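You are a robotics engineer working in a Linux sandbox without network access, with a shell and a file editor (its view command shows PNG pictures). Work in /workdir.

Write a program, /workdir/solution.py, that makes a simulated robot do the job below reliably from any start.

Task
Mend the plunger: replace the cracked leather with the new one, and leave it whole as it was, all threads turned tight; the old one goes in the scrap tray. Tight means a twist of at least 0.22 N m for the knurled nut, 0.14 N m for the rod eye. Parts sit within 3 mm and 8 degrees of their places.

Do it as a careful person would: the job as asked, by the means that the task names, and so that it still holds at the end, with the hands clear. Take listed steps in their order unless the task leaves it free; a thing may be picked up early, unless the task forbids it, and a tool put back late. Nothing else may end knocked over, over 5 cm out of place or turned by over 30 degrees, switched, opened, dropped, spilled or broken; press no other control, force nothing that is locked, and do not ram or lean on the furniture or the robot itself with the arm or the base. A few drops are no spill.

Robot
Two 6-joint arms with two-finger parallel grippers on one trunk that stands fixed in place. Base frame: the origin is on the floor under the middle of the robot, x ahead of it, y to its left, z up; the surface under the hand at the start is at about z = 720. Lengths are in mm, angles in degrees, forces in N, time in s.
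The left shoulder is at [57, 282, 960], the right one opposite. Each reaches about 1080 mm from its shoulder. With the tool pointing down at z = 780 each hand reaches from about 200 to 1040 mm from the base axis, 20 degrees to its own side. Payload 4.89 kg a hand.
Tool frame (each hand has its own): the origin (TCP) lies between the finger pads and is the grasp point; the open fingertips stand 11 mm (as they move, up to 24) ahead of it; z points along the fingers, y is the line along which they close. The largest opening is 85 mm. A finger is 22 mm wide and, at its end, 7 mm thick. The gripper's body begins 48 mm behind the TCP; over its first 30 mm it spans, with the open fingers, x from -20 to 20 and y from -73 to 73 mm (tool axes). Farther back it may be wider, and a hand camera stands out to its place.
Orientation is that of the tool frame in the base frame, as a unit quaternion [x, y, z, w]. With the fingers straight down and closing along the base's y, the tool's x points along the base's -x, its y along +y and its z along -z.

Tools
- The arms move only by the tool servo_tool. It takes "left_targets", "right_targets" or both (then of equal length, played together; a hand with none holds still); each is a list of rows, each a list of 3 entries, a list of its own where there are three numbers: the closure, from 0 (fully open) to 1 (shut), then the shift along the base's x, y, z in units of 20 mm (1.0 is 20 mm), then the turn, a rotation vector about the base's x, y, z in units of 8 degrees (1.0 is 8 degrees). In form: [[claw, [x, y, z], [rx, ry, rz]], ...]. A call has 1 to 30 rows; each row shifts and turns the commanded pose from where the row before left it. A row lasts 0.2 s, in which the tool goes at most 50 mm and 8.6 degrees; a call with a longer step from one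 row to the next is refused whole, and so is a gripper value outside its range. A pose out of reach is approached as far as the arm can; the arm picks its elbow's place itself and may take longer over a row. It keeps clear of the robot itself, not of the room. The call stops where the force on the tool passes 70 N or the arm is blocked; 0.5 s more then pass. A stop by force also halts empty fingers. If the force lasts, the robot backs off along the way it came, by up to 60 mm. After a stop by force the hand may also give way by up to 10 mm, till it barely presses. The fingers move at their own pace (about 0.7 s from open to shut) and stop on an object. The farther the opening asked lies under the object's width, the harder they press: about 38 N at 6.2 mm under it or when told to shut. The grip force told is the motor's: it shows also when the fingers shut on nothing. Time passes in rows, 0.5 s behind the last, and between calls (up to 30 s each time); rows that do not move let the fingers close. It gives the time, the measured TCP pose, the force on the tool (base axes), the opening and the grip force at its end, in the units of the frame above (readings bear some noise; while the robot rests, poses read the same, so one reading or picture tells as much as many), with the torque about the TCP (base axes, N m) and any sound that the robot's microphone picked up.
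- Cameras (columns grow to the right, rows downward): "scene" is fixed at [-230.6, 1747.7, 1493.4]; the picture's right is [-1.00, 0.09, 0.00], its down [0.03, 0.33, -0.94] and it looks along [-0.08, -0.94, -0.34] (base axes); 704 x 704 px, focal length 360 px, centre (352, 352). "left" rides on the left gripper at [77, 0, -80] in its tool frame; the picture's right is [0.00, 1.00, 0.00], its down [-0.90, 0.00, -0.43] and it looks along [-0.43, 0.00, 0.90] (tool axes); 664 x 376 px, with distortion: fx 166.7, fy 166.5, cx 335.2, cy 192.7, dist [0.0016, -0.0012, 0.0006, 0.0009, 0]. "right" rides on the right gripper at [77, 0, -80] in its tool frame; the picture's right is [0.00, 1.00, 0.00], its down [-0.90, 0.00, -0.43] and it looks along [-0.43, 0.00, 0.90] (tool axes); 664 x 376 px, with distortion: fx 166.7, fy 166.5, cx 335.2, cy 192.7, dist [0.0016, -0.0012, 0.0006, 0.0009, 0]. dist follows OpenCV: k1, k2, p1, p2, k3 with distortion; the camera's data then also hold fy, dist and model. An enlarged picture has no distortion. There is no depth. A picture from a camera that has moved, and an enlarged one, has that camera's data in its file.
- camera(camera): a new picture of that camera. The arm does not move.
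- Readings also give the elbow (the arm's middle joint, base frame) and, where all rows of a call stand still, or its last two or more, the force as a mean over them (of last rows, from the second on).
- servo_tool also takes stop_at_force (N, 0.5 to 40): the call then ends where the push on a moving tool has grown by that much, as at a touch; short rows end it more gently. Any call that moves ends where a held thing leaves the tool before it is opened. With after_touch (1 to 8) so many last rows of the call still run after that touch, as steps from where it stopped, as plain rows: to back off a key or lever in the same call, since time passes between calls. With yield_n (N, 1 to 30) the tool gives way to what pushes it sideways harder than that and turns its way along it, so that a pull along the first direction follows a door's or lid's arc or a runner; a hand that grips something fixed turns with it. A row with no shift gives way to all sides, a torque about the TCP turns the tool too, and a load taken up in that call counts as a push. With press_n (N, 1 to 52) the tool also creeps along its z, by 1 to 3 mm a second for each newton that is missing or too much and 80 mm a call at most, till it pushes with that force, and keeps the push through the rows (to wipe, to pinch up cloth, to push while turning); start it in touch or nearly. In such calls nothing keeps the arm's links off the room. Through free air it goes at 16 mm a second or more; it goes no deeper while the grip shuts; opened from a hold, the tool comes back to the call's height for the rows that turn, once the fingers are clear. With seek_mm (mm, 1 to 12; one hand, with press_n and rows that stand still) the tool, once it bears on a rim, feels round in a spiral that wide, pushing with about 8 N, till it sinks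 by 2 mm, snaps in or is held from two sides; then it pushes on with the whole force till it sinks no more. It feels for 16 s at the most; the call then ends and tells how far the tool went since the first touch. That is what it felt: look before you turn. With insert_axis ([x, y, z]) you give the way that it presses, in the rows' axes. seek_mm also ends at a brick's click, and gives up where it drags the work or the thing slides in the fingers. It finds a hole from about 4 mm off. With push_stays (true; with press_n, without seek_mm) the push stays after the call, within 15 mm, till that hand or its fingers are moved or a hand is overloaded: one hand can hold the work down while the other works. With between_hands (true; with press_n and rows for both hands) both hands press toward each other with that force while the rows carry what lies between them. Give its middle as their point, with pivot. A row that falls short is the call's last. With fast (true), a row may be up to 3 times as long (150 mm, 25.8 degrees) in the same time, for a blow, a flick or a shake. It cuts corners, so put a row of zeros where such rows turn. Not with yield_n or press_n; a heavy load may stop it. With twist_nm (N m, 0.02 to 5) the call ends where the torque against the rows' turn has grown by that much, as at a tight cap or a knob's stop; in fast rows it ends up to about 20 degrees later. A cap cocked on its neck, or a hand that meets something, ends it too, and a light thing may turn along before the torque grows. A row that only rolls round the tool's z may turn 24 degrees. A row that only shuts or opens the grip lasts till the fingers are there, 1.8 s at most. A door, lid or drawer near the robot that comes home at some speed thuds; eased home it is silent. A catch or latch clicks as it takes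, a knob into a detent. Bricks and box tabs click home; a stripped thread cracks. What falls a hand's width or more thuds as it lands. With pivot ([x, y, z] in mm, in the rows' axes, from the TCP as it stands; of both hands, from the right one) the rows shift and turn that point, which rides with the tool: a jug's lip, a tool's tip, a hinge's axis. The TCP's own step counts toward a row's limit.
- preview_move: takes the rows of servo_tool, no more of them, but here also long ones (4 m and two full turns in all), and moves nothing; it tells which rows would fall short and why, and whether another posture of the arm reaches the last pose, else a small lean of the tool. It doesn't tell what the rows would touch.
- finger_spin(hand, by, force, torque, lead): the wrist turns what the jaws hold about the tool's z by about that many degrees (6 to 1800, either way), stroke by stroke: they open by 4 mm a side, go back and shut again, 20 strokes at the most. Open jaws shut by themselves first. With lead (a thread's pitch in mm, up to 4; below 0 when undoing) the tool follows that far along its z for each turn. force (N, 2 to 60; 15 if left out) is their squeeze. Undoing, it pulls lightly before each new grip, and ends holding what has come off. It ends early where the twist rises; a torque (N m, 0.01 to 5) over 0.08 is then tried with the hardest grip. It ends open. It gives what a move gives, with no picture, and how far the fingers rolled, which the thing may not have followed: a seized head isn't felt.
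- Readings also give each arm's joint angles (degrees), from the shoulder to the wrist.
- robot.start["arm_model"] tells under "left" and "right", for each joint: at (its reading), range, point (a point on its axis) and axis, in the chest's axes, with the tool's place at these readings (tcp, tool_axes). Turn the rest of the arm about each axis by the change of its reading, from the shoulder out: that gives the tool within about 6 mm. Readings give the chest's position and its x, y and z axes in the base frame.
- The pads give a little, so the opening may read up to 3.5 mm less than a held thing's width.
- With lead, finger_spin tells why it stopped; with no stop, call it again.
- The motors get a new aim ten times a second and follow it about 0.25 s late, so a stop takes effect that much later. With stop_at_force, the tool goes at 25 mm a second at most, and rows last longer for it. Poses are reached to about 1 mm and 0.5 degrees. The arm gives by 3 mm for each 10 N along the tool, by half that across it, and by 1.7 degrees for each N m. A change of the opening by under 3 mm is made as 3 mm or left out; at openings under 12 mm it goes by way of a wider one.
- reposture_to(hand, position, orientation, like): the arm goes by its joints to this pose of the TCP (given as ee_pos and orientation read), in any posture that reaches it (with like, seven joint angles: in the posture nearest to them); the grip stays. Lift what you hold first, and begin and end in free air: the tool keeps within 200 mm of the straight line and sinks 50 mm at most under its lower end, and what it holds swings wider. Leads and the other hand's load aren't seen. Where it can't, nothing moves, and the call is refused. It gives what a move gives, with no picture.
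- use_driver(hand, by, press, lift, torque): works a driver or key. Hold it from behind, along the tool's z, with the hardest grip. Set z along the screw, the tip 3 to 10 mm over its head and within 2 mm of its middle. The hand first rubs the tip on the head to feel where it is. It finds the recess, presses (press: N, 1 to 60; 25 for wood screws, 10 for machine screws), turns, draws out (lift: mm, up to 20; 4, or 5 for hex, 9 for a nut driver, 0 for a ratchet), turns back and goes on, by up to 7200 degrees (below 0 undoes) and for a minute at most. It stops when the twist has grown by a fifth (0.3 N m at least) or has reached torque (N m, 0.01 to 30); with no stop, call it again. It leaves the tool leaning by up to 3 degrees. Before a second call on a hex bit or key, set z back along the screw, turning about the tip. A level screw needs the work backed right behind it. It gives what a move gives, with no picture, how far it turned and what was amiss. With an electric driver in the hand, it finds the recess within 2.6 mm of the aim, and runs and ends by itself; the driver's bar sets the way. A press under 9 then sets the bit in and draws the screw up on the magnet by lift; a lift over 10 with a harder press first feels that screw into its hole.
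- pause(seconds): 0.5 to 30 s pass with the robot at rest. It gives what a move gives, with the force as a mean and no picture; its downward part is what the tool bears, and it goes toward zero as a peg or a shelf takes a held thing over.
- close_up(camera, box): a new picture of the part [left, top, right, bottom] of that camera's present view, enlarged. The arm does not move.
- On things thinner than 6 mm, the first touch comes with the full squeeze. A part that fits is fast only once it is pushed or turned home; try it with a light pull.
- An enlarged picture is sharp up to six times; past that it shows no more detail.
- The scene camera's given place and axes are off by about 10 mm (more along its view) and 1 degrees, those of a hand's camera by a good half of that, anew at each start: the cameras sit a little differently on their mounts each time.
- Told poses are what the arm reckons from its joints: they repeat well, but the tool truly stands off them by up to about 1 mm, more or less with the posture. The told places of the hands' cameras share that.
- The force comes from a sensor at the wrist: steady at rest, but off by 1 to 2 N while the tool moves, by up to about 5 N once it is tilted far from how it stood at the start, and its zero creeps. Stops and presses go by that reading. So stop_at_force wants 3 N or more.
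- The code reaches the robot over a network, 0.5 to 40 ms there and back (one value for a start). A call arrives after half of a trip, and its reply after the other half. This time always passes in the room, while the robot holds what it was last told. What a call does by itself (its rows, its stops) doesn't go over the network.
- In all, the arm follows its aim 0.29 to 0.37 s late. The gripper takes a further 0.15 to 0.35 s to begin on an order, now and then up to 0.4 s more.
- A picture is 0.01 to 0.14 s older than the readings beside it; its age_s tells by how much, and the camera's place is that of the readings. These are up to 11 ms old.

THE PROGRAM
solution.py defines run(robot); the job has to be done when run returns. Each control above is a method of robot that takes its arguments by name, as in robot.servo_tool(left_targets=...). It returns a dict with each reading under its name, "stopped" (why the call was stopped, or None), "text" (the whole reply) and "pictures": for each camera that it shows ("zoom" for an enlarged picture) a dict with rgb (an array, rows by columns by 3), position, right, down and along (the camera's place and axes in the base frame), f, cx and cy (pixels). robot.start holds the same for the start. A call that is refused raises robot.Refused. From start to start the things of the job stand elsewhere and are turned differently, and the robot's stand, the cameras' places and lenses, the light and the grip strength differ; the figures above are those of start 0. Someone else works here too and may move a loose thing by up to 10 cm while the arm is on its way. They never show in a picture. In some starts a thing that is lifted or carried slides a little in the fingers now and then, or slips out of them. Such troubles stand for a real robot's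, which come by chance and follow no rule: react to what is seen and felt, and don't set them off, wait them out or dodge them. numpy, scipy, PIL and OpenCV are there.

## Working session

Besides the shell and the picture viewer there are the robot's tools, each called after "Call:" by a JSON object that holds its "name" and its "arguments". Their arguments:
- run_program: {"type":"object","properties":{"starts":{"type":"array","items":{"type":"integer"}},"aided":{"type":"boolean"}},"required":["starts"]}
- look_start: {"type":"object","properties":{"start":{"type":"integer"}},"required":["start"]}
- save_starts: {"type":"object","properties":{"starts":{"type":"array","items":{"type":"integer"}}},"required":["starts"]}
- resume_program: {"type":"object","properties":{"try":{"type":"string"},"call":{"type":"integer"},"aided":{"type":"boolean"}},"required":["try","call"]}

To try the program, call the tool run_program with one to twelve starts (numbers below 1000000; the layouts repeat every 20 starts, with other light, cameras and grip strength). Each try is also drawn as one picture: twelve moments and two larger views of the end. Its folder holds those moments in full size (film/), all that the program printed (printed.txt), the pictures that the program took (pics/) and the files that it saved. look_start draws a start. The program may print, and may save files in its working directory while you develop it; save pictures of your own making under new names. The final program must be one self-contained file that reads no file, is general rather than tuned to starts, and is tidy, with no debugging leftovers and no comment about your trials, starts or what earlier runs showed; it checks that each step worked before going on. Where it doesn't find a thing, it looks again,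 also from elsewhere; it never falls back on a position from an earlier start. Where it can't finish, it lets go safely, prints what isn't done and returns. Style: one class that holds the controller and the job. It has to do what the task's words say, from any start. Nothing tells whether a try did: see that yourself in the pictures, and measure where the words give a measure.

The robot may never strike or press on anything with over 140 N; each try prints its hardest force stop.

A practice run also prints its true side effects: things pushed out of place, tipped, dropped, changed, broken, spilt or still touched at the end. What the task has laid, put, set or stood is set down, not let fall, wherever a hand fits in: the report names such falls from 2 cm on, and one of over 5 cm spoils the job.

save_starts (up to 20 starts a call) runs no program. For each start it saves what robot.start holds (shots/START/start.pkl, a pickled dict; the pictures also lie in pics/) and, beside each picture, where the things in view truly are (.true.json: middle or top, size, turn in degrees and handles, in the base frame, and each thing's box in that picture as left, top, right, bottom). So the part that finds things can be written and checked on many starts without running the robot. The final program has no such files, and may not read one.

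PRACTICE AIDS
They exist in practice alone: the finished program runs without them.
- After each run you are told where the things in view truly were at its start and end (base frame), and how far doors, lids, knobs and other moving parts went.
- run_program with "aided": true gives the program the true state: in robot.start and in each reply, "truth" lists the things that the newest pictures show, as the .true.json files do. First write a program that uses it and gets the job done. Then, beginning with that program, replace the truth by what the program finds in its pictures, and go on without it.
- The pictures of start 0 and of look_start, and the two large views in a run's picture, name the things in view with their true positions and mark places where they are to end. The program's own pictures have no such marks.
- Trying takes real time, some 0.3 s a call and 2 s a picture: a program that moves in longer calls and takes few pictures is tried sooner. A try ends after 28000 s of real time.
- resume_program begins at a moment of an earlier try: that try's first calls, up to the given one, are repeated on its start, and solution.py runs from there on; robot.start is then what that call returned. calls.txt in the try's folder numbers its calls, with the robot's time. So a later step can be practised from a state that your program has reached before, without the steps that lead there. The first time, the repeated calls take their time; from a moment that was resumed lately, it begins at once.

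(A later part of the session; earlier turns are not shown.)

```bash
cd /workdir; sed -n 420,900p dev/p3_job.py
```

```text
            views += [(target, 60, 260, 0), (target, 70, 440, 0), (target, 60, 300, 120), (target, 60, 300, -120)]
        else:
            yield
        views += [(np.array([x, y, self.bench]), 70, 440, 0) for y in (0, -280, 280) for x in (720, 520)]
        for view in views:
            if self.look_at(*view):
                yield

    def find(self, name):
        """Look for a thing till it is seen, with the other hand too."""
        found = name in self.things and not self.around_rod(self.things[name], 70) and self.see_again(name)
        if found:
            return self.adopt(found)
        for arm in sorted(self.arms, key=lambda arm: arm is not self.arm):
            if arm is not self.arm and STAND in self.things:
                self.use(arm)
            ruled_out = []
            for _ in self.viewpoints(name):
                found = self.see_again(name)
                if not found and (seen := self.search(name, ruled_out)):
                    ruled_out.append(middle(seen))
                    found = self.confirm(seen)
                if found:
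                    return self.adopt(found)
        raise RuntimeError(f"the {name} is nowhere to be seen")

    def calibrate(self):
        """Find the plunger's place and the camera's seat on the hand together, from several sides."""
        group, views = self.plunger(), []
        for view in ((68, 330, 0), (60, 240, 110), (85, 260, -110), (42, 250, 0)):
            if self.look_at(group[0].place + 95 * UP, *view):
                self.overview()
                views.append(self.masked(self.close_up(group, 20)))
        share = fit(views, group, UPRIGHT, 20, mount_play=MOUNT_PLAY)
        crosswise = [body(thing.name, thing.place, turn(UP, 90) @ thing.axes) for thing in group]
        if fit(views, crosswise, SLIDING, 3) > share:
            move_rigidly(group, np.zeros(3), turn(UP, 90))
        for reach in (10, 3):
            share = fit(views, group, UPRIGHT, reach, mount_play=MOUNT_PLAY)
        if len(views) < 3 or share < FAIR_FIT:
            self.arm.mount[:] = 0
            raise InterruptedError("the plunger could not be measured")
        if abs(group[0].place[2] - self.bench) < 4:
            move_rigidly(group, UP * (self.bench - group[0].place[2]), np.eye(3))
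            fit(views, group, SLIDING, 3, mount_play=MOUNT_PLAY)
        self.bench = group[0].place[2]
        self.arm.rod = body(STAND, group[0].place, group[0].axes)

    def check_stand(self):
        """Make sure that the stand is still where it was measured."""
        found = self.see_again(STAND) or self.search(STAND)
        if found and found.score > GOOD_FIT and apart(found.place, self.things[STAND].place) > 3.5:
            self.adopt(found)
            for arm in self.arms:
                arm.rod = None

    def check_tray(self):
        """See where the tray is now."""
        found = self.see_again(TRAY) or self.search(TRAY)
        if not found:
            raise InterruptedError("the tray is not where it was seen")
        self.adopt(found)

    # ------------------------------------------------------------ choosing grips

    @staticmethod
    def grasp(thing, bearing, tilt):
        """The pose that grips a thing at this bearing and tilt, and the width between the fingers."""
        part, foot, axis = thing.kind, thing.place, thing.axes[:, 2]
        axes = frames(np.array([0, 0, 0, bearing, tilt]))
        if axis @ axes[:, 2] > 0:
            foot, axis = foot + axis * part.height, -axis
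        across, _, along = axis @ axes
        if along > -0.3 or part.period and axis @ thing.axes[:, 2] < 0:
            tips = middle(thing) + 8 * axes[:, 2]
        else:
            aside = 7 * np.clip(2 * across, -1, 1)
            tips = foot + axis * (part.grip + (11 - abs(aside)) * abs(across)) + aside * axes[:, 0]
        tips[2] = max(tips[2], lowest(thing) + 2 + 11 * abs(axes[2, 0]))
        x, y, z = ((surface(thing) - tips) @ axes).T
        between = y[(np.abs(x) < 12) & (z < 1)]
        width = np.ptp(between) if len(between) else 0
        return np.r_[tips - fingertip(width) * axes[:, 2], bearing, tilt], width

    def descent(self, arm, poses, top, width, name):
        """The worst crowding for a hand that comes down from a height to each of these poses."""
        shares = np.linspace(0, 1, 11) ** 1.5
        path = np.tile(poses, (len(shares), 1))
        path[:, 2] += np.outer(shares, top - poses[:, 2]).ravel()
        return self.crowding(arm, path, width, width + JAW_PLAY, name).reshape(len(shares), -1).max(0)

    def clear_height(self, place):
        """The height that fingertips or a carried part must keep at a place to be clear of all parts."""
        near_rod = apart(place, self.things[STAND].place) < 50
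        return self.bench + (KINDS[STAND].height + 10 if near_rod else KINDS[EYE].height)

    def destination(self, name, goal):
        """Where the foot of a part first comes to rest."""
        if goal == ROD:
            return self.things[STAND].place + UP * (KINDS[name].seat + THREAD_TURNS * KINDS[name].pitch)
        return self.things[TRAY].place + 4 * UP if goal == TRAY else self.free_spot(name)

    @staticmethod
    def releases(hold, tilt, spot, bearings):
        """Poses that rest a held part squarely on a spot, at about this tilt."""
        axis = frames(np.array([0, 0, 0, 0, tilt])) @ hold.axes[:, 2]
        if abs(axis[1]) < 0.3:
            tilt -= off_multiple(np.degrees(np.arctan2(axis[0], axis[2])), 90)
        axes = frames(np.array([0, 0, 0, 0, tilt]))
        level = body(hold.name, axes @ hold.place, axes @ hold.axes)
        foot = np.r_[middle(level)[:2], lowest(level)]
        return np.array([[*(spot - turn(UP, bearing) @ foot), bearing, tilt] for bearing in bearings])

    def best_release(self, arm, hold, tilt, goal, spot, bearing):
        """The best pose in which to set a held part down, and its cost. One left lying needs room to be stood up."""
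        bearings, screwed = np.arange(-240, 241, 15), goal == ROD and hold.kind.pitch
        if screwed and hold.kind.period:
            ring = heading(frames(np.array([0, 0, 0, 0, tilt])) @ hold.axes[:, 0])
            bearings = self.ring_heading - ring + np.arange(-540, 541, hold.kind.period)
        poses = self.releases(hold, tilt, spot, bearings)
        top = poses[:, 2] + self.clear_height(spot) + 15 - spot[2]
        costs = np.max([self.descent(arm, poses + [0, 0, 3, -turned, 0], top, hold.width, hold.name)
                        for turned in ((0, 90) if screwed else (0,))], axis=0)
        costs += 0.0006 * np.abs(bearings - bearing)
        axes = frames(poses) @ hold.axes[:, 2]
        if abs(axes[0, 2]) < 0.5:
            next_grips = np.array([[*(spot + 30 * UP), heading(axis), 58] for axis in axes])
            costs += np.minimum(self.crowding(arm, next_grips, hold.width, hold.width + JAW_PLAY, hold.name), 1)
        return costs.min(), poses[costs.argmin()]

    @staticmethod
    def grips(thing, screwed):
        """Yield ways to move a part: the moves still to come, bearings, and the tilts to take and to leave it at."""
        part, axis, lean = thing.kind, thing.axes[:, 2], slant(thing.axes)
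        if abs(off_multiple(lean, 180)) < 12:
            bearings = heading(thing.axes[:, 0]) + 90 + np.arange(-540, 541, part.period or 15)
            for tilt in TILTS[:1 if screwed else 7]:
                overturned = part.sided and lean > 90
                yield overturned * (1 + (tilt == 0)), bearings, tilt, tilt - overturned * 90 * np.sign(tilt)
            return
        for tilt, side, last_lean in product(TILTS, (1, -1), (0, 90, 180)):
            to_come = last_lean // 90 if part.sided else last_lean == 90
            yield to_come, heading(side * axis) + np.array([-360, 0, 360]), tilt, tilt + side * (last_lean - lean)
        for tilt, skew in product(TILTS[:5], (30, 60, 90, 120, 150)):
            yield 1.3 + 0.3 * (skew != 90), heading(axis) + skew + np.arange(-540, 541, 180), tilt, tilt

    def plan(self, name, goal):
        """The best arm and grip with which to take a part to its goal, or None."""
        thing, spot, best = self.things[name], self.destination(name, goal), SimpleNamespace(cost=BLOCKED)
        unscrewing = bool(thing.kind.pitch and self.around_rod(thing))
        grips = sorted(self.grips(thing, unscrewing or thing.kind.pitch and goal == ROD), key=lambda grip: grip[0])
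        for (to_come, bearings, tilt, end), arm in product(grips, self.arms):
            cost = 3 * to_come + 0.004 * max(abs(tilt), abs(end)) + 0.6 * (arm is not self.arm)
            if cost > best.cost or not min(TILTS) <= end <= max(TILTS) or to_come and goal == ROD:
                continue
            bearings = bearings[np.abs(bearings) < 250]
            poses, widths = map(np.array, zip(*(self.grasp(thing, bearing, tilt) for bearing in bearings)))
            costs = cost + self.descent(arm, poses, self.hover_height(thing) + 20, widths.max(), name)
            costs += 0.0006 * np.abs(bearings - self.pose()[3] * (arm is self.arm)) + 0.001 * bearings * unscrewing
            k = costs.argmin()
            if costs[k] < best.cost and 8 < widths[k] < 70:
                hold = self.in_tool(thing, poses[k, :3], frames(poses[k]), widths[k])
                cost = costs[k] + self.best_release(arm, hold, end, goal, spot, bearings[k])[0]
                if cost < best.cost:
                    best = SimpleNamespace(cost=cost, arm=arm, bearing=bearings[k], tilt=tilt, end=end)
        return best if best.cost < BLOCKED else None

    # ------------------------------------------------------------ threads

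    def comes_free(self):
        """Pull lightly at the held part; tell whether it follows."""
        self.send([[0, 0, 4, 0, 0, 0]] + [np.zeros(6)] * 3)
        free = self.load()[2] > -3.5
        if not free:
            self.send([[0, 0, -4, 0, 0, 0]])
        return free

    def regrip(self, way, turns, slack):
        """Let go of a part that is this many turns up its thread, roll back and grip it again.

        The jaws may meet the eye's ring up to slack degrees askew and turn it on; that is given.
        """
        thing, width = self.things[self.hold.name], self.hold.width
        part, back, gained = thing.kind, self.room(-way), 0.0
        if part.period:
            whole = (back + slack) // part.period * part.period
            back, gained = min(back, whole), max(whole - back, 0)
        goal = self.pose()[3] - way * back
        thing.place = self.things[STAND].place + UP * (part.seat + part.pitch * np.clip(turns, 0, THREAD_TURNS))
        thing.axes = turn(UP, goal + 90 if part.period else 0)
        self.open_to(max(width + JAW_PLAY, 42))
        self.roll(goal - self.pose()[3])
        self.glide(self.grasp(thing, goal, 0)[0] + [0, 0, 1.5 * (way < 0), 0, 0])
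        self.grip(thing, width)
        return gained

    def unscrew(self):
        """Turn the held part up its thread till it comes free."""
        thing = self.things[self.hold.name]
        turns = (thing.place[2] - self.bench - thing.kind.seat) / thing.kind.pitch
        self.tight.discard(thing.name)
        for _ in range(2 * THREAD_TURNS):
            if turns > THREAD_TURNS - 0.5 and self.comes_free():
                return
            if self.room(1) < 20:
                turns += self.regrip(1, turns, 25) / 360
            stroke = self.room(1)
            if self.roll(stroke, thing.kind.pitch, twist_nm=1.2):
                raise InterruptedError(f"the {thing.name} will not turn")
            turns += stroke / 360
        raise InterruptedError(f"the {thing.name} does not come off its thread")

    def start_thread(self):
        """Press the held part on its thread and turn till a pull shows that it has caught; give the turn."""
        for _ in range(3):
            thing, stroke = self.things[self.hold.name], min(90, self.room(-1))
            for depth in (2.5, 1, 1, 1):
                self.send([[0, 0, -depth, 0, 0, 0]])
                if self.load()[2] > 3:
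                    break
            pivot = (thing.place - self.read("ee_pos")).tolist()
            cocked = self.roll(-stroke, thing.kind.pitch, pace=8, pivot=pivot, twist_nm=0.25)
            self.send([[0, 0, 2.5, 0, 0, 0]])
            if not cocked and not self.comes_free():
                return stroke
            if cocked or self.room(-1) < 30:
                break
            self.sink(4, 6)
        raise InterruptedError(f"the {self.hold.name} does not catch on its thread")

    def screw_down(self):
        """Run the held part down its thread and turn it tight."""
        name, part = self.hold.name, self.hold.kind
        left = 360 * THREAD_TURNS - self.start_thread()
        left -= self.regrip(-1, left / 360, 25)
        while left > -540:
            if self.room(-1) < 20:
                left -= self.regrip(-1, left / 360, 25 if left > 90 else 0)
            before = self.pose()[3]
            if left > 60:
                snug = self.roll(-min(self.room(-1), left - 45), part.pitch, twist_nm=0.2)
            else:
                snug = self.roll(-min(self.room(-1), 75), part.pitch, pace=3, twist_nm=0.1)
            tight = snug and self.tighten()
            left -= before - self.pose()[3]
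            if tight and left > 270:
                raise InterruptedError(f"the {name} jams before it is home")
            if tight:
                return self.tight.add(name)
        raise InterruptedError(f"the {name} does not get tight")

    def tighten(self):
        """Turn on in small steps, reading the twist at rest; tell whether the thread is well past tight.

        It ends at the thread's stop, or 30 degrees after it got tight, as the fingers may slide at the stop.
        """
        needed, twists, past_tight = self.hold.kind.twist, [0.0, 0.0], 0
        while self.room(-1) > 2 and len(twists) < 50:
            self.roll(-3 if twists[-1] < needed and not past_tight else -1.5, still=2)
            twists.append(self.load()[5])
            steady = np.median(twists[-3:])
            past_tight += past_tight > 0 or steady > 1.3 * needed
            if past_tight > 20 or twists[-1] > 2.4 * needed and steady > needed:
                print(f"The {self.hold.name} has taken a twist of {max(twists):.2f} N m.")
                return True
            if not past_tight and len(twists) > 6 and max(twists[-4:]) < 0.4 * needed:
                break
        return False

    # ------------------------------------------------------------ taking and putting

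    def hover_height(self, thing):
        """The height of the TCP from which the hand comes down on a thing."""
        return max(surface(thing)[:, 2].max(), self.clear_height(thing.place) - 10) + 45

    def take(self, name, plan):
        """Grip a part, free it from its thread and lift it clear."""
        self.use(plan.arm)
        thing = self.things[name]
        pose, width = self.grasp(thing, plan.bearing, plan.tilt)
        level = self.hover_height(thing)
        self.arm.claw = float(1 - (width + JAW_PLAY) / 85)
        self.travel(np.r_[pose[:2], level, pose[3:]])
        was = middle(thing)
        if self.around_rod(thing):
            self.check_stand()
        else:
            thing = self.best_guess(self.resting(name, was, [thing.axes]), 10, [thing.view])
        if thing is None or apart(middle(thing), was) > 15:
            raise InterruptedError(f"the {name} is not where it was seen")
        self.adopt(thing)
        pose, width = self.grasp(thing, plan.bearing, plan.tilt)
        self.glide(np.r_[pose[:2], level - 8, pose[3:]], exact=True)
        if self.sink(self.pose()[2] - pose[2]):
            raise InterruptedError(f"the fingers met something beside the {name}")
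        self.grip(thing, width)
        if self.around_rod(thing) and thing.kind.pitch:
            self.unscrew()
        self.lift()

    def lift(self):
        """Raise the held part off the rod, or off what it rests on."""
        thing = self.things[self.hold.name]
        self.rise(self.clear_height(thing.place) - lowest(thing) if self.around_rod(thing) else 12)

    def put(self, goal, tilt):
        """Carry the held part to its goal, lower it till it rests, screw it down if need be and let go."""
        name = self.hold.name
        spot = self.destination(name, goal)
        crowded, pose = self.best_release(self.arm, self.hold, tilt, goal, spot, self.pose()[3])
        if crowded >= BLOCKED:
            raise InterruptedError(f"there is no room to set the {name} down")
        above = np.array([0, 0, self.clear_height(spot) + 15 - spot[2], 0, 0])
        self.travel(pose + above)
        if goal == ROD:
            self.check_stand()
        elif goal == TRAY:
            self.check_tray()
        spot = spot if goal == BENCH else self.destination(name, goal)
        pose = self.releases(self.hold, tilt, spot, [pose[3]])[0]
        if apart(pose, self.pose()) > 15:
            self.travel(pose + above)
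        self.glide(pose + above - [0, 0, 4, 0, 0], exact=True)
        self.lower(spot, goal == ROD)
        if goal == ROD and KINDS[name].pitch:
            self.screw_down()
        self.release()

    def lower(self, spot, on_rod):
        """Lower the held part till it rests at a spot's height."""
        thing = self.things[self.hold.name]
        tip = self.bench + KINDS[STAND].height - 3 if on_rod else np.inf
        for _ in range(8):
            if not self.sink(lowest(thing) - spot[2], 12, tight_at=lowest(thing) - tip):
                continue
            if lowest(thing) < spot[2] + 12:
                return
            if not on_rod:
                self.taken = np.vstack([self.taken, spot])
                break
            if not self.ease_past(4 if lowest(thing) > tip - 3 else 3):
                self.arm.rod = None
                break
        raise InterruptedError(f"the {thing.name} does not go down to its place")

    def ease_past(self, widest):
        """Where the held part catches on the rod, bear on it and stir in growing circles; tell whether it got by."""
        caught = self.pose()
        self.send([[0, 0, -3, 0, 0, 0], np.zeros(6)])
        for radius in range(1, widest + 1):
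            circle = [radius * turn(UP, bearing)[:, 0] for bearing in range(0, 361, 30)]
            shifts = np.diff([np.zeros(3), *circle, np.zeros(3)], axis=0)
            if self.send(np.c_[shifts, 0 * shifts], stop_at_force=12):
                self.send([[*(caught - self.pose())[:2], 0, 0, 0, 0]])
                return True
            if self.pose()[2] < caught[2] - 1.5:
                return True
        return False

    def release(self):
        """Open the fingers and draw the hand up clear."""
        thing = self.things[self.hold.name]
        self.open_to(self.hold.width + JAW_PLAY)
        self.rise(self.hover_height(thing) - self.pose()[2])

    def let_go(self):
        """After trouble: set down what is still held, and bring the open hand up clear."""
        if not self.hold:
            self.open_to(max(self.read("opening"), 42))
            return self.rise(self.clear_height(self.pose()) + 45 - self.pose()[2])
        thing = self.things[self.hold.name]
        if thing.kind.pitch and self.around_rod(thing) and not self.comes_free():
            return self.release()
        try:
            self.lift()
            self.put(BENCH, self.pose()[4])
        finally:
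            if self.hold:
                self.sink(lowest(thing) - self.bench, 10)
                self.release()

    def is_at(self, thing, goal):
        """Whether a part is at its goal; on the rod that means seated, tight, and the eye facing as it did."""
        if goal == ROD:
            seated = self.around_rod(thing) and thing.place[2] < self.bench + thing.kind.seat + 1
            askew = thing.name == EYE and abs(off_multiple(heading(thing.axes[:, 0]) - self.ring_heading, 180)) > 6
            return seated and not askew and (thing.name in self.tight or not thing.kind.pitch)
        if goal == TRAY:
            return self.lies_on(TRAY, middle(thing)) and lowest(thing) < self.bench + 10
        return slant(thing.axes) < 12 and apart(thing.place, self.things[STAND].place) > 100

    def persist(self, step, *arguments):
        """Repeat a step till it tells that its aim is reached."""
        for arm in self.arms:
            arm.troubles = []
        for _ in range(10):
            try:
                if step(*arguments):
                    return
            except (InterruptedError, self.robot.Refused) as trouble:
                print(f"Trying again: {trouble}.")
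                self.arm.troubles.append(self.pose())
                try:
                    self.let_go()
                except (InterruptedError, self.robot.Refused) as trouble:
                    print(f"Then {trouble}.")
        raise RuntimeError("it has been tried too often")

    def bring(self, name, goal):
        """Look where a part is; tell whether that is its goal, and if not, move it there or toward it."""
        self.use(self.arm)
        if goal == TRAY:
            self.find(TRAY)
        self.find(name)
        thing = self.things[name]
        if self.is_at(thing, goal):
            return True
        if name == EYE and self.ring_heading is None:
            self.ring_heading = heading(thing.axes[:, 0])
        for _ in chain([None], self.viewpoints(name)):
            self.overview()
            for aim in (goal, BENCH) if slant(thing.axes) < 12 or goal == TRAY else (BENCH,):
                plan = self.plan(name, aim)
                if plan:
                    self.take(name, plan)
                    self.put(aim, plan.end)
                    return False
        raise RuntimeError(f"no hand can get at the {name}")

    # ------------------------------------------------------------ the whole

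    def survey(self):
        """Rest one arm, and find the plunger, the tray and the new leather."""
        self.arm = self.arms[1]
        self.travel(REST[self.arm.side])
        self.find(STAND)
        stand = self.things[STAND]
        for name in (OLD, *ABOVE_LEATHER):
            self.things[name] = body(name, stand.place + UP * KINDS[name].seat, stand.axes)
        self.calibrate()
        self.look_at(stand.place, 68, 440, 0)
        self.find(TRAY)
        self.find(NEW)
        return True

    def mend(self):
        steps = [(name, BENCH) for name in reversed(ABOVE_LEATHER)] + [(OLD, TRAY)]
        steps += [(name, ROD) for name in (NEW, *ABOVE_LEATHER)] + [(OLD, TRAY)]
        try:
            self.persist(self.survey)
            while steps:
                self.persist(self.bring, *steps[0])
                steps.pop(0)
            print("The plunger is mended, and the old leather lies in the scrap tray.")
        except RuntimeError as reason:
            print(f"Giving up: {reason}. Not done:", "; ".join(f"{name} to the {goal}" for name, goal in steps))
        try:
            self.travel(REST[self.arm.side])
        except (InterruptedError, self.robot.Refused) as trouble:
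            print(f"The hand stays where it is: {trouble}.")


def run(robot):
    PlungerJob(robot).mend()
```

```bash
cd /workdir; ls runs | tail -14; cat dev/lg.sh; cat dev/leaners.py; cat dev/hooks.py | head -120; ls /tmp/m*.png
```

```text
029_start8116
029_start8218
030_start9000
030_start9010
030_start9101
030_start9117
030_start9202
030_start9303
030_start9404
030_start9505
030_start9606
030_start9707
030_start9808
030_start9914
#!/bin/bash
# lg.sh dir from to : summary lines of a log
awk -v a=${2:-0} -v b=${3:-99999} '$1>=a && $1<=b && $0 !~ /^ *[0-9.]+     /' $1/log.txt | cut -c1-${W:-190}
class Leaners(Dev):
    """Practice only: parts are let fall on an edge of the stand's base, to exercise the recovery."""
    rng = None
    def put(self, goal, tilt):
        if self.rng is None:
            self.rng = np.random.default_rng(int(self.robot.start["pictures"]["left"]["rgb"].astype(int).sum())); self.left = 4; self.had = set()
        name = self.hold.name
        if self.left and (name, goal) not in self.had and self.rng.random() < 0.4:
            self.had.add((name, goal)); stand = self.things[STAND]
            for _ in range(6):
                k = self.rng.integers(4); half = (55, 65)[k % 2]; out = turn(UP, 90 * k) @ stand.axes[:, 0]
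                spot = stand.place + (half + self.rng.uniform(3, 8)) * out + self.rng.uniform(-45, 45) * np.cross(UP, out) + UP * self.rng.uniform(36, 50)
                cost, pose = self.best_release(self.arm, self.hold, tilt, BENCH, spot, self.pose()[3])
                if cost < 2:
                    self.left -= 1
                    self.travel(pose + [0, 0, 120, 0, 0]); self.glide(pose)
                    log("DROP", name, _f(middle(self.things[name])))
                    self.arm.claw = float(np.clip(1 - (self.hold.width + 14) / 85, 0, 1)); self.send([np.zeros(6)])
        self.had.add((name, goal))
        return super().put(goal, tilt)
def run(robot):
    job = Leaners(robot)
    try: job.mend()
    except Exception: _tb.print_exc(file=_sys.stdout)
    log("END")
import sys as _sys, time as _time, traceback as _tb
from PIL import Image as _Image
_fit = fit
_LOG = open("log.txt", "w", buffering=1)
_JOB = None
def _f(v, n=1): return np.round(np.array(v, float), n).tolist()
def log(*a): print("%6.1f" % (_JOB.state.get("t", 0) if _JOB else 0), *a, file=_LOG)
def _overlay(view, group, others, name):
    im = np.clip(np.exp(view.log) - 12, 0, 255).astype(np.uint8)
    try:
        for x, y in project(view, visible_edges(view, group, others)[0]).round().astype(int): im[y, x] = (0, 255, 255)
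    except Exception: pass
    im[view.hidden > 0] //= 2
    _Image.fromarray(im).save(name, quality=85)
def fit(views, group, freedom, reach, others=(), mount_play=np.zeros(6)):
    was = group[0].place.copy()
    r = _fit(views, group, freedom, reach, others, mount_play)
    who = _sys._getframe(1).f_code.co_name
    if who != "match":
        log("  fit", who, group[0].name, round(r, 2), "moved", _f(group[0].place - was), _JOB.err(group[0]), _f(views[0].mount, 4) if who == "calibrate" else "")
        for k, v in enumerate(views): _JOB.n += 1; _overlay(v, group, others, "ov_%03d_%s_%s.jpg" % (_JOB.n, who, group[0].name.split()[-1]))
    return r
class Dev(PlungerJob):
    n = 0; truth = {}; last = None
    def __init__(self, robot):
        global _JOB
        self.state = robot.start; _JOB = self
        super().__init__(robot)
        for name in ("camera", "close_up"):
            def wrap(call):
                def f(**kw):
                    r = call(**kw); self.keep(r); return r
                return f
            try: setattr(robot, name, wrap(getattr(robot, name)))
            except Exception as e: log("no wrap", e)
    def keep(self, r):
        for t in r.get("truth") or []:
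            old, where = self.truth.get(t["name"]), lambda t: np.array(t.get("centre") or t.get("top") or [0, 0, 0])
            if old and t["name"] in (*KINDS, "scrap tin") and t["name"] != self.last and np.linalg.norm(where(t) - where(old)) > 4:
                log("TRUTH MOVED", t["name"], _f(where(old)), "->", _f(where(t)), "tilt", t.get("tilt"))
            if old and t["name"] in (NUT, STAND) and t["name"] != self.last and t["name"] != (self.hold and self.hold.name) and abs(off_multiple(t.get("yaw", 0) - old.get("yaw", 0), 360)) > 1.5:
                log("TRUTH TURNED", t["name"], old.get("yaw"), "->", t.get("yaw"))
            self.truth[t["name"]] = t
        self.last = self.hold and self.hold.name
    def err(self, thing):
        t = self.truth.get(thing.name)
        if not t or "centre" not in t: return "at %s" % _f(thing.place)
        return "err %s slant %.1f/%s" % (_f(middle(thing) - t["centre"]), slant(thing.axes), t.get("tilt"))
    def send(self, steps, **options):
        who = [_sys._getframe(k).f_code.co_name for k in (2, 1)]; held = self.hold and self.hold.name
        try: return super().send(steps, **options)
        finally:
            self.keep(self.state); s = self.state
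            log("    %s>%s" % tuple(who), self.arm.side[0], len(steps), _f(np.sum(steps, 0)), "->", _f(self.pose()), "F", _f(self.load()[:3]), "M", _f(self.load()[3:], 2),
                "op", s[self.arm.side + "_opening"], s[self.arm.side + "_finger_force"], *(["H", self.err(self.things[held]), "yaw", self.truth.get(held, {}).get("yaw")] if held else []), (s["stopped"] or "")[:90], *[v for k, v in s.items() if "sound" in k and v])
    def match(self, views, guess, reach):
        r = super().match(views, guess, reach)
        others = [t for n, t in self.things.items() if n != guess.name]
        self.tried.append((r, guess, views[-1], others, colour_match(views[-1], guess, others, self.arm.wood)))
        return r
    def best_guess(self, guesses, reach, earlier=()):
        self.tried = []; t0 = _time.process_time()
        r = super().best_guess(guesses, reach, earlier)
        if self.tried:
            s, g, v, o, c = max(self.tried, key=lambda x: x[0]); self.n += 1
            log("  guess", g.name, "#%d" % self.n, "n", len(self.tried), "score", _f(sorted([x[0] for x in self.tried])[::-1][:3], 2), "colour %.2f" % c, self.err(g), "OK" if r else "REJECTED", "cpu %.1f" % (_time.process_time() - t0))
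            _overlay(v, [g], o, "ov_%03d_guess_%s.jpg" % (self.n, g.name.split()[-1]))
        else: log("  guess", guesses[0].name, "not in view")
        return r
    def plan(self, name, goal):
        t0 = _time.process_time(); p = super().plan(name, goal)
        log("PLAN", name, goal, p and (p.arm.side, _f([p.cost, p.bearing, p.tilt, p.end], 2)), "cpu %.1f" % (_time.process_time() - t0))
        return p
    def let_go(self):
        log("TROUBLE", _sys.exc_info()[1], [(n, t.get("centre"), t.get("tilt")) for n, t in self.truth.items() if n in str(_sys.exc_info()[1])]); return super().let_go()
    def release(self):
        thing = self.things[self.hold.name]; super().release(); log("RELEASED", thing.name, self.err(thing))
def run(robot):
    job = Dev(robot)
    try: job.mend()
    except Exception: _tb.print_exc(file=_sys.stdout)
    log("END")
/tmp/m.png
/tmp/m027.png
/tmp/m1.png
/tmp/m2.png
/tmp/m3.png
/tmp/m4.png
/tmp/map.png
/tmp/map1.png
```

```bash
cd /workdir; cat dev/mock.py
```

```text
"""Crude offline stand-in for the robot: only for finding logic errors."""
import os, pickle, json, sys, re, types, numpy as np, cv2
from scipy.spatial.transform import Rotation as Rot
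src = open('/workdir/dev/core.py').read()
src = src.replace("return SimpleNamespace(edges=edges, contains=contains,", "return SimpleNamespace(mesh=('l', outline, axes, origin), edges=edges, contains=contains,")
src = src.replace("return SimpleNamespace(edges=lambda eye:", "return SimpleNamespace(mesh=('b', outline, half, 0), edges=lambda eye:")
src = src.replace("    wrist = tcp +", "    postures.joints = arm.at + change\n    wrist = tcp +")
C = types.ModuleType('core'); exec(compile(src, 'core.py', 'exec'), C.__dict__)
UP = C.UP; WOOD = np.array([4.86, .31, .45])
def rgb_of(t):
    m, a, b = t; g = m + (b - a) / 3
    return np.exp([g + a, g, g - b]) - 12
def quads(piece):
    k, o, a, org = piece.mesh; Q = []
    for p, q in zip(o, np.roll(o, -1, 0)):
        n = int(np.linalg.norm(q - p) / 6) + 1
        for u, v in zip(np.linspace(p, q, n + 1), np.linspace(p, q, n + 1)[1:]):
            if k == 'l':
                t = np.linspace(0, 2 * np.pi, 33); ring = lambda w: np.c_[w[0] * np.cos(t), w[0] * np.sin(t), np.full(33, w[1])] @ a.T + org
                A, B = ring(u), ring(v); Q += list(np.stack([A[:-1], A[1:], B[1:], B[:-1]], 1))
            elif q is not o[0] and not np.allclose(q, o[0]):
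                c = np.array([[1, 1], [-1, 1], [-1, -1], [1, -1], [1, 1]]); ring = lambda w: np.c_[c * (a - w[0]), np.full(5, w[1])]
                A, B = ring(u), ring(v); Q += list(np.stack([A[:-1], A[1:], B[1:], B[:-1]], 1))
    if k == 'b': Q.append(np.c_[np.array([[1, 1], [-1, 1], [-1, -1], [1, -1]]) * (a - o[-1, 0]), np.full(4, o[-1, 1])])
    return np.array(Q)
MESH = {n: [quads(p) for p in k.pieces] for n, k in C.KINDS.items()}
class Refused(Exception): pass
class Fake:
    Refused = Refused
    def __init__(s, start, seed=0, slip=0., move=0.):
        s.rng = np.random.default_rng(seed); s.slip, s.mv = slip, move
        d = pickle.load(open(f'/workdir/shots/{start}/start.pkl', 'rb')); T = {}
        for c in ('left', 'right', 'scene'):
            for t in json.load(open(f'/workdir/shots/{start}/pics/000_{c}.true.json'))['things']: T[t['name']] = t
        S = np.r_[T['cracked leather']['centre'][:2], 720.]; yaw = T['cracked leather']['yaw']; s.S = S
        s.th = {C.STAND: C.body(C.STAND, S, C.turn(UP, yaw + 90))}
        for n in (C.OLD, *C.ABOVE_LEATHER): s.th[n] = C.body(n, S + UP * C.KINDS[n].seat, C.turn(UP, yaw + 90))
        s.th[C.NEW] = C.body(C.NEW, np.r_[T['new leather']['centre'][:2], 730.]); s.board = s.th[C.NEW].place.copy()
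        s.th[C.TRAY] = C.body(C.TRAY, np.r_[T['scrap tin']['top'][:2], 720.], C.turn(UP, T['scrap tin']['yaw']))
        sg = -np.sign(yaw); s.leaf = S + sg * np.array([250, -310, 0]); s.sg = sg
        s.thread = {C.EYE: 0., C.NUT: 0.}
        s.arms = {h: C.make_arm(h, d) for h in ('left', 'right')}
        s.p = {h: np.array(d[h + '_ee_pos']) for h in s.arms}; s.R = {h: Rot.from_quat(d[h + '_orientation']).as_matrix() for h in s.arms}
        s.az = {h: 0. for h in s.arms}; s.op = {h: 85. for h in s.arms}; s.held = {h: None for h in s.arms}
        s.F = {h: np.zeros(6) for h in s.arms}; s.t = 0; s.calls = 0; s.pics = 0; s.wind = 0; s.events = []
        s.mount = {h: np.r_[s.rng.normal(0, 3.5, 3), s.rng.normal(0, .008, 3)] for h in s.arms}
        s.start = dict(d, **s.reply()); s.start['pictures'] = {h: s.camera(h)['pictures'][h] for h in s.arms}
    def pose(s, h): R = s.R[h]; return np.r_[s.p[h], s.az[h], np.degrees(np.arctan2(R[2, 0], -R[2, 2]))]
    def reply(s, stopped=None):
        r = dict(stopped=stopped, text='', t=round(s.t, 1))
        for h in s.arms:
            spare, _ = C.postures(s.arms[h], s.pose(h)[None]); q = C.postures.joints[0]
            if spare[0] < -0.5: s.note('OUT OF REACH', h, s.pose(h).round(), q.round())
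            r.update({h + '_ee_pos': s.p[h].round(1).tolist(), h + '_orientation': Rot.from_matrix(s.R[h]).as_quat().round(4).tolist(), h + '_opening': s.op[h],
                      h + '_ft_force': s.F[h][:3].tolist(), h + '_moment': s.F[h][3:].tolist(), h + '_joint angles': np.insert(q, 2, 0).tolist(), h + '_finger_force': 20 * bool(s.held[h])})
        return r
    def note(s, *a): s.events.append(a); print('   [mock %.0f]' % s.t, *a)
    def floor(s, t):
        if C.apart(t.place, s.S) < 4 and C.slant(t.axes) < 8 and t.place[2] > 760:
            if t.name in s.thread: return t.place[2]
            return 720 + t.kind.seat + 6 * t.kind.pitch
        m = C.middle(t)
        if C.apart(m, s.S) < 22: return 874
        on = lambda n: np.all(np.abs((m - s.th[n].place) @ s.th[n].axes)[:2] < C.KINDS[n].skin.max(0)[:2])
        return 720 + max(24 * on(C.STAND), 4 * on(C.TRAY), 10 * (C.apart(m, s.board) < 55))
    def drop(s, t, slip):
        fall = C.lowest(t) - s.floor(t)
        if fall > 3 and not slip: s.note('FALL', t.name, round(fall, 1))
        if C.apart(t.place, s.S) < 4 and C.lowest(t) > 760 and C.slant(t.axes) < 8: t.place[2] -= fall; return
        axes, spot = t.axes, C.middle(t); fallen = [f for f in t.kind.fallen if not C.leans(f[0])]
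        if slip and fall > 60 and s.rng.random() < float(os.environ.get('LEAN', 0)):
            B = s.th[C.STAND]
            for _ in range(20):
                k = s.rng.integers(4); out = C.turn(UP, 90 * k) @ B.axes[:, 0]; side = np.cross(UP, out); lean = s.rng.uniform(22, 62)
                if t.name not in C.PLAIN_RINGS and s.rng.random() < .5: lean += 180
                axes = C.turn(UP, C.heading(out) + s.rng.normal(0, 8)) @ C.turn(C.LEFT, lean) @ C.turn(UP, 90 * s.rng.integers(2))
                n = C.laid(t.name, axes, B.place + 120 * out + s.rng.uniform(-55, 55) * side)
                while not B.kind.pieces[0].contains((C.surface(n) - out - B.place) @ B.axes).any() and C.apart(n.place, B.place) > 40: n.place -= out
                if all(o is t or o is B or o.place[2] > 760 or C.apart(C.middle(n), C.middle(o)) > o.kind.size + t.kind.size for o in s.th.values()): break
            t.place, t.axes = n.place, n.axes; s.note('SLIP', t.name, 'to', C.middle(t).round(), 'slant', round(C.slant(t.axes)), 'LEANING'); return
        if t.name == C.EYE and C.slant(axes) > 60:
            flat = abs(axes[2, 0]) > .7; axes = C.turn(UP, C.heading(axes[:, 2]) + 90 * (not flat)) @ fallen[1 - flat][0]
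        if slip and fall <= 60 and 12 < abs(C.off_multiple(C.slant(axes), 90)): axes = np.eye(3)
        if fall > 60:
            axes = C.turn(UP, s.rng.uniform(0, 360)) @ [np.eye(3), *[f for f, _ in fallen] * 2][s.rng.integers(1 + 2 * len(fallen))]
            for k in range(100):
                spot = C.middle(t) + s.rng.normal(0, 20 + k, 3); e = np.abs(spot - s.S)[:2] - [55, 65]
                if (e.max() > t.kind.size or (e.max() < -8 and C.apart(spot, s.S) > 20 + t.kind.size)) and all(o is t or o.name == C.STAND or o.place[2] > 760 or C.apart(spot, C.middle(o)) > o.kind.size + t.kind.size for o in s.th.values()): break
        if t.name in (C.FOLLOWER, C.NUT, C.DISC, C.WEIGHT) and C.slant(axes) > 100: axes = axes @ C.turn(C.AHEAD, 180)
        n = C.laid(t.name, axes, np.r_[spot[:2], 720]); t.place, t.axes = n.place, n.axes; t.place[2] += s.floor(t) - 720
        if slip: s.note('SLIP', t.name, 'to', C.middle(t).round(), 'slant', round(C.slant(t.axes)))
    def servo_tool(s, left_targets=None, right_targets=None, stop_at_force=None, twist_nm=None, pivot=None, **kw):
        h = 'left' if left_targets else 'right'; rows = left_targets or right_targets; s.calls += 1; s.t += .5
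        assert 1 <= len(rows) <= 30; json.dumps([rows, pivot]); m0 = s.F[h][5]
        for claw, d, w in rows:
            d, w = np.array(d) * 20, np.array(w) * 8; s.t += max(.2, np.linalg.norm(d) / 25 if stop_at_force else 0)
            pure = np.linalg.norm(np.cross(w, s.R[h][:, 2])) < .4 and np.linalg.norm(d) < 1
            if np.linalg.norm(d) > 50 or np.linalg.norm(w) > (24 if pure else 8.6): raise Refused('row too long %s %s' % (d, w))
            want = 85 * (1 - claw); H = s.held[h]
            if abs(want - s.op[h]) > 3 and not (H and want < s.op[h]) and not np.any(d) and not np.any(w): s.t += .9
            if H and want > s.op[h]:
                s.held[h] = None; s.F[h][:] = 0; s.wind = 0; t = H[0]; H = None
                if t.name not in s.thread: s.drop(t, False)
            if not H:
                if want < s.op[h] - 1:
                    for t in s.th.values():
                        L = (C.surface(t) - s.p[h]) @ s.R[h]; tip = C.fingertip(12 if t.name == C.EYE else min(np.ptp(t.kind.skin[:, 0]), 60))
                        L = L[(np.abs(L[:, 0]) < 11) & (L[:, 2] < tip - 1) & (L[:, 2] > tip - 38) & (np.abs(L[:, 1]) < s.op[h] / 2)]
                        if t.kind.seat and len(L) > 8 and np.ptp(L[:, 1]) > want:
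                            if t.name == C.EYE and C.slant(t.axes) < 10:
                                a = C.off_multiple(C.heading(s.R[h][:, 1]) - C.heading(t.axes[:, 0]), 180); t.axes = C.turn(UP, a) @ t.axes
                                if t.name in s.thread: s.thread[t.name] += a
                                want = 12.
                            else: want = round(float(np.ptp(L[:, 1])), 1)
                            if t.name not in s.thread: t.place = t.place - s.R[h][:, 1] * ((C.middle(t) - s.p[h]) @ s.R[h][:, 1])
                            H = s.held[h] = [t, (t.place - s.p[h]) @ s.R[h], s.R[h].T @ t.axes]; break
                s.op[h] = want
            Q = C.turn(w, 1); old = s.p[h].copy()
            if pivot is not None: pv = np.array(pivot); d = d + pv - Q @ pv; pivot = Q @ pv
            s.p[h] = s.p[h] + d; s.R[h] = Q @ s.R[h]; s.az[h] += C.off_multiple(C.heading(s.R[h][:, 1]) - 90 - s.az[h], 360)
            if H:
                t = H[0]; goal = s.p[h] + s.R[h] @ H[1]; k = t.kind
                if t.name not in s.thread and k.pitch and C.apart(goal, s.S) < 3.5 and goal[2] < 720 + k.seat + 6 * k.pitch + .01 and goal[2] > 790 and w[2] < -1: s.thread[t.name] = 2160.
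                if t.name in s.thread:
                    a = s.thread[t.name] + w[2] - s.wind; s.wind = max(-a, 0); s.thread[t.name] = a = max(a, 0)
                    t.place = s.S + UP * (k.seat + a / 360 * k.pitch); t.axes = s.R[h] @ H[2]
                    s.F[h][2] = 2.3 * (t.place[2] - goal[2]); s.F[h][5] = (max(1 - a / 20, 0) * k.twist / .6 + .2 * s.wind + .02) if w[2] <= 0 else 0
                    if a > 2160: del s.thread[t.name]
                    if twist_nm and w[2] < 0 and s.F[h][5] - m0 > twist_nm: return s.reply('torque grew')
                    continue
                t.place, t.axes = goal, s.R[h] @ H[2]; pen = s.floor(t) - C.lowest(t); s.F[h][2] = 2.3 * max(pen, 0) - .8
                if pen > 0:
                    if stop_at_force and d[2] < 0: s.p[h][2] += pen; t.place[2] += pen; s.F[h][2] = 0; return s.reply('force')
                    if pen > 4: s.note('RAM', t.name, pen, t.place.round())
                    t.place[2] += pen
                elif pen < -15 and s.rng.random() < s.slip * np.linalg.norm(d) / 300:
                    s.held[h] = None; s.op[h] = 0; s.drop(t, True); return s.reply('the held thing left the tool')
            elif s.mv and s.rng.random() < s.mv * np.linalg.norm(d) / 1000:
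                loose = [t for t in s.th.values() if t.name != C.STAND and t.place[2] < 740 and t.name != C.OLD and (t.name != C.TRAY or s.th[C.OLD].place[2] > 760)]
                if loose:
                    t = min(loose, key=lambda t: C.apart(t.place, s.p[h]))
                    for _ in range(30):
                        q = t.place + np.r_[s.rng.uniform(-70, 70, 2), 0]
                        if np.linalg.norm(q - s.p[h]) > 100 and q[0] > 400 and all(o is t or o.place[2] > 760 or C.apart(q, o.place) > min(o.kind.size, 90) + t.kind.size + 10 for o in s.th.values()) and not np.all(np.abs(q - s.leaf)[:2] < np.array([100, 210]) + t.kind.size):
                            t.place = q
                            if t.name != C.TRAY: t.place[2] += s.floor(t) - C.lowest(t)
                            s.note('MOVED', t.name, q.round()); break
            for t in s.th.values():
                if H and t is H[0] or np.linalg.norm(C.middle(t) - s.p[h]) > 260: continue
                L = (C.surface(t) - s.p[h]) @ s.R[h]; L[:, 1] = np.abs(L[:, 1])
                g = [C.box_gaps(L, lo, hi) for lo, hi, _ in C.hand_boxes(s.op[h], s.op[h])]
                if min(g) < -.3:
                    if stop_at_force and d[2] < 0: s.p[h] = old; s.note('touch', t.name, int(np.argmin(g))); return s.reply('force')
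                    s.note('HIT', t.name, np.round(g, 1), s.pose(h).round())
        return s.reply()
    def render(s, h, f, cx, cy):
        a = s.arms[h]; E0, A0 = s.p[h] + s.R[h] @ a.camera_place, s.R[h] @ a.camera_axes
        E, A = E0 + A0 @ s.mount[h][:3], A0 @ Rot.from_rotvec(s.mount[h][3:]).as_matrix(); s.pics += 1
        im = np.zeros((376 * 2, 664 * 2, 3), np.uint8); im[:] = (130, 60, 45)
        def draw(Q, col, sort=True):
            N = C.unit(np.cross(Q[:, 2] - Q[:, 0], Q[:, 3] - Q[:, 1])); P = (Q - E) @ A; sh = .8 + .3 * (N @ [.3, .3, .9])
            ok = (P[..., 2].min(1) > 5) & ((((Q[:, 0] - E) * N).sum(1) < 0) | (not sort))
            U = ((P[..., :2] / np.maximum(P[..., 2:], 1) * f + [cx, cy] + .5) * 2 - .5) * 16; ok &= np.abs(U).max((1, 2)) < 3e6
            col = np.broadcast_to(col, (len(Q), 3))
            for i in (np.argsort(-np.linalg.norm(P.mean(1), axis=1)) if sort else range(len(Q))):
                if ok[i]: cv2.fillConvexPoly(im, U[i].astype(np.int32), np.clip(col[i] * (sh[i] if sort else 1), 0, 255).tolist(), 8, 4)
        def flat(x0, x1, y0, y1, z, n=1):
            X, Y = np.linspace(x0, x1, n + 1), np.linspace(y0, y1, n + 1)
            return np.array([[[X[i], Y[j], z], [X[i + 1], Y[j], z], [X[i + 1], Y[j + 1], z], [X[i], Y[j + 1], z]] for i in range(n) for j in range(n)])
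        draw(flat(330, 1060, s.S[1] - 580, s.S[1] + 580, 720, 20), rgb_of(WOOD), False)
        draw(flat(s.board[0] - 50, s.board[0] + 50, s.board[1] - 50, s.board[1] + 50, 730), rgb_of(WOOD + [.12, 0, 0]), False)
        L = flat(s.leaf[0] - 96, s.leaf[0] + 96, s.leaf[1] - 210, s.leaf[1] + 210, 721, 8); draw(L, (225, 215, 200), False)
        L[..., 2] = 853 + s.sg * (L[..., 0] - s.leaf[0]) * 265 / 193; draw(L, (235, 225, 205), False)
        Qs, cs = [], []
        for t in s.th.values():
            for i, Q in enumerate(MESH[t.name]):
                col = rgb_of(WOOD + (C.KINDS[C.FOLLOWER].colour if t.name == C.STAND and i == 2 else t.kind.colour)); Q = Q @ t.axes.T + t.place
                if t.kind.pieces[i].mesh[0] == 'b': draw(Q[-1:], col * 1.07, False); draw(Q[:-1], col)
                else: Qs.append(Q); cs.append(np.tile(col, (len(Q), 1)))
        draw(np.concatenate(Qs), np.concatenate(cs))
        for lo, hi, _ in C.hand_boxes(s.op[h], s.op[h])[:3]:
            for sd in (-1, 1):
                P = (C.box_corners(lo, hi) * [1, sd, 1] @ s.R[h].T + s.p[h] - E) @ A
                cv2.fillConvexPoly(im, cv2.convexHull(((P[:, :2] / P[:, 2:] * f + [cx, cy]) * 2).astype(np.int32)), (25, 25, 28))
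        im = np.clip(cv2.resize(im, (664, 376), interpolation=cv2.INTER_AREA) + s.rng.normal(0, 1, (376, 664, 3)), 0, 255).astype(np.uint8)
        return dict(rgb=im, position=E0, right=A0[:, 0], down=A0[:, 1], along=A0[:, 2], f=f, cx=cx, cy=cy)
    def camera(s, camera):
        K = s.arms[camera].lens; return dict(pictures={camera: s.render(camera, K[0, 0], K[0, 2], K[1, 2])})
    def close_up(s, camera, box):
        K = s.arms[camera].lens; l, t, r, b = box; assert r > l and b > t; k = min(6, 664 / (r - l), 376 / (b - t))
        return dict(pictures=dict(zoom=s.render(camera, K[0, 0] * k, 332 + (K[0, 2] - (l + r) / 2) * k, 188 + (K[1, 2] - (t + b) / 2) * k)))
    def verdict(s):
        ok = all(C.apart(s.th[n].place, s.S) < 3 and abs(s.th[n].place[2] - 720 - C.KINDS[n].seat) < 2 and C.slant(s.th[n].axes) < 8 for n in (C.NEW, *C.ABOVE_LEATHER))
        ok &= all(s.thread.get(n, 99) < 3 for n in (C.EYE, C.NUT)) and C.lowest(s.th[C.OLD]) < 726 and bool(np.all(np.abs((C.middle(s.th[C.OLD]) - s.th[C.TRAY].place) @ s.th[C.TRAY].axes)[:2] < [70, 60]))
        return 'ok' if ok else 'FAILED', 't', round(s.t), 'calls', s.calls, 'pics', s.pics, 'ring', round(C.heading(s.th[C.EYE].axes[:, 0]))
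if __name__ == '__main__':
    import time, os
    a = sys.argv[1:]; slip = float(os.environ.get('SLIP', 0)); mv = float(os.environ.get('MOVE', 0))
    class J(C.PlungerJob):
        def plan(s, name, goal):
            p = super().plan(name, goal)
            if os.environ.get('V'): print('%5.0f plan' % s.robot.t, name, goal, p and (p.arm.side, round(p.cost, 2), round(p.bearing), p.tilt, round(p.end)))
            return p
        def match(s, views, guess, reach):
            r = super().match(views, guess, reach)
            if os.environ.get('V') == '2': print('      match', guess.name, round(r, 2), (guess.place - s.robot.th[guess.name].place).round(1), round(C.slant(guess.axes)))
            return r
    for n in a:
        t0 = time.time(); r = Fake(int(n) % 20, int(n), slip, mv); j = J(r); j.mend(); print('START', n, *r.verdict(), 'real', round(time.time() - t0), flush=True)
```

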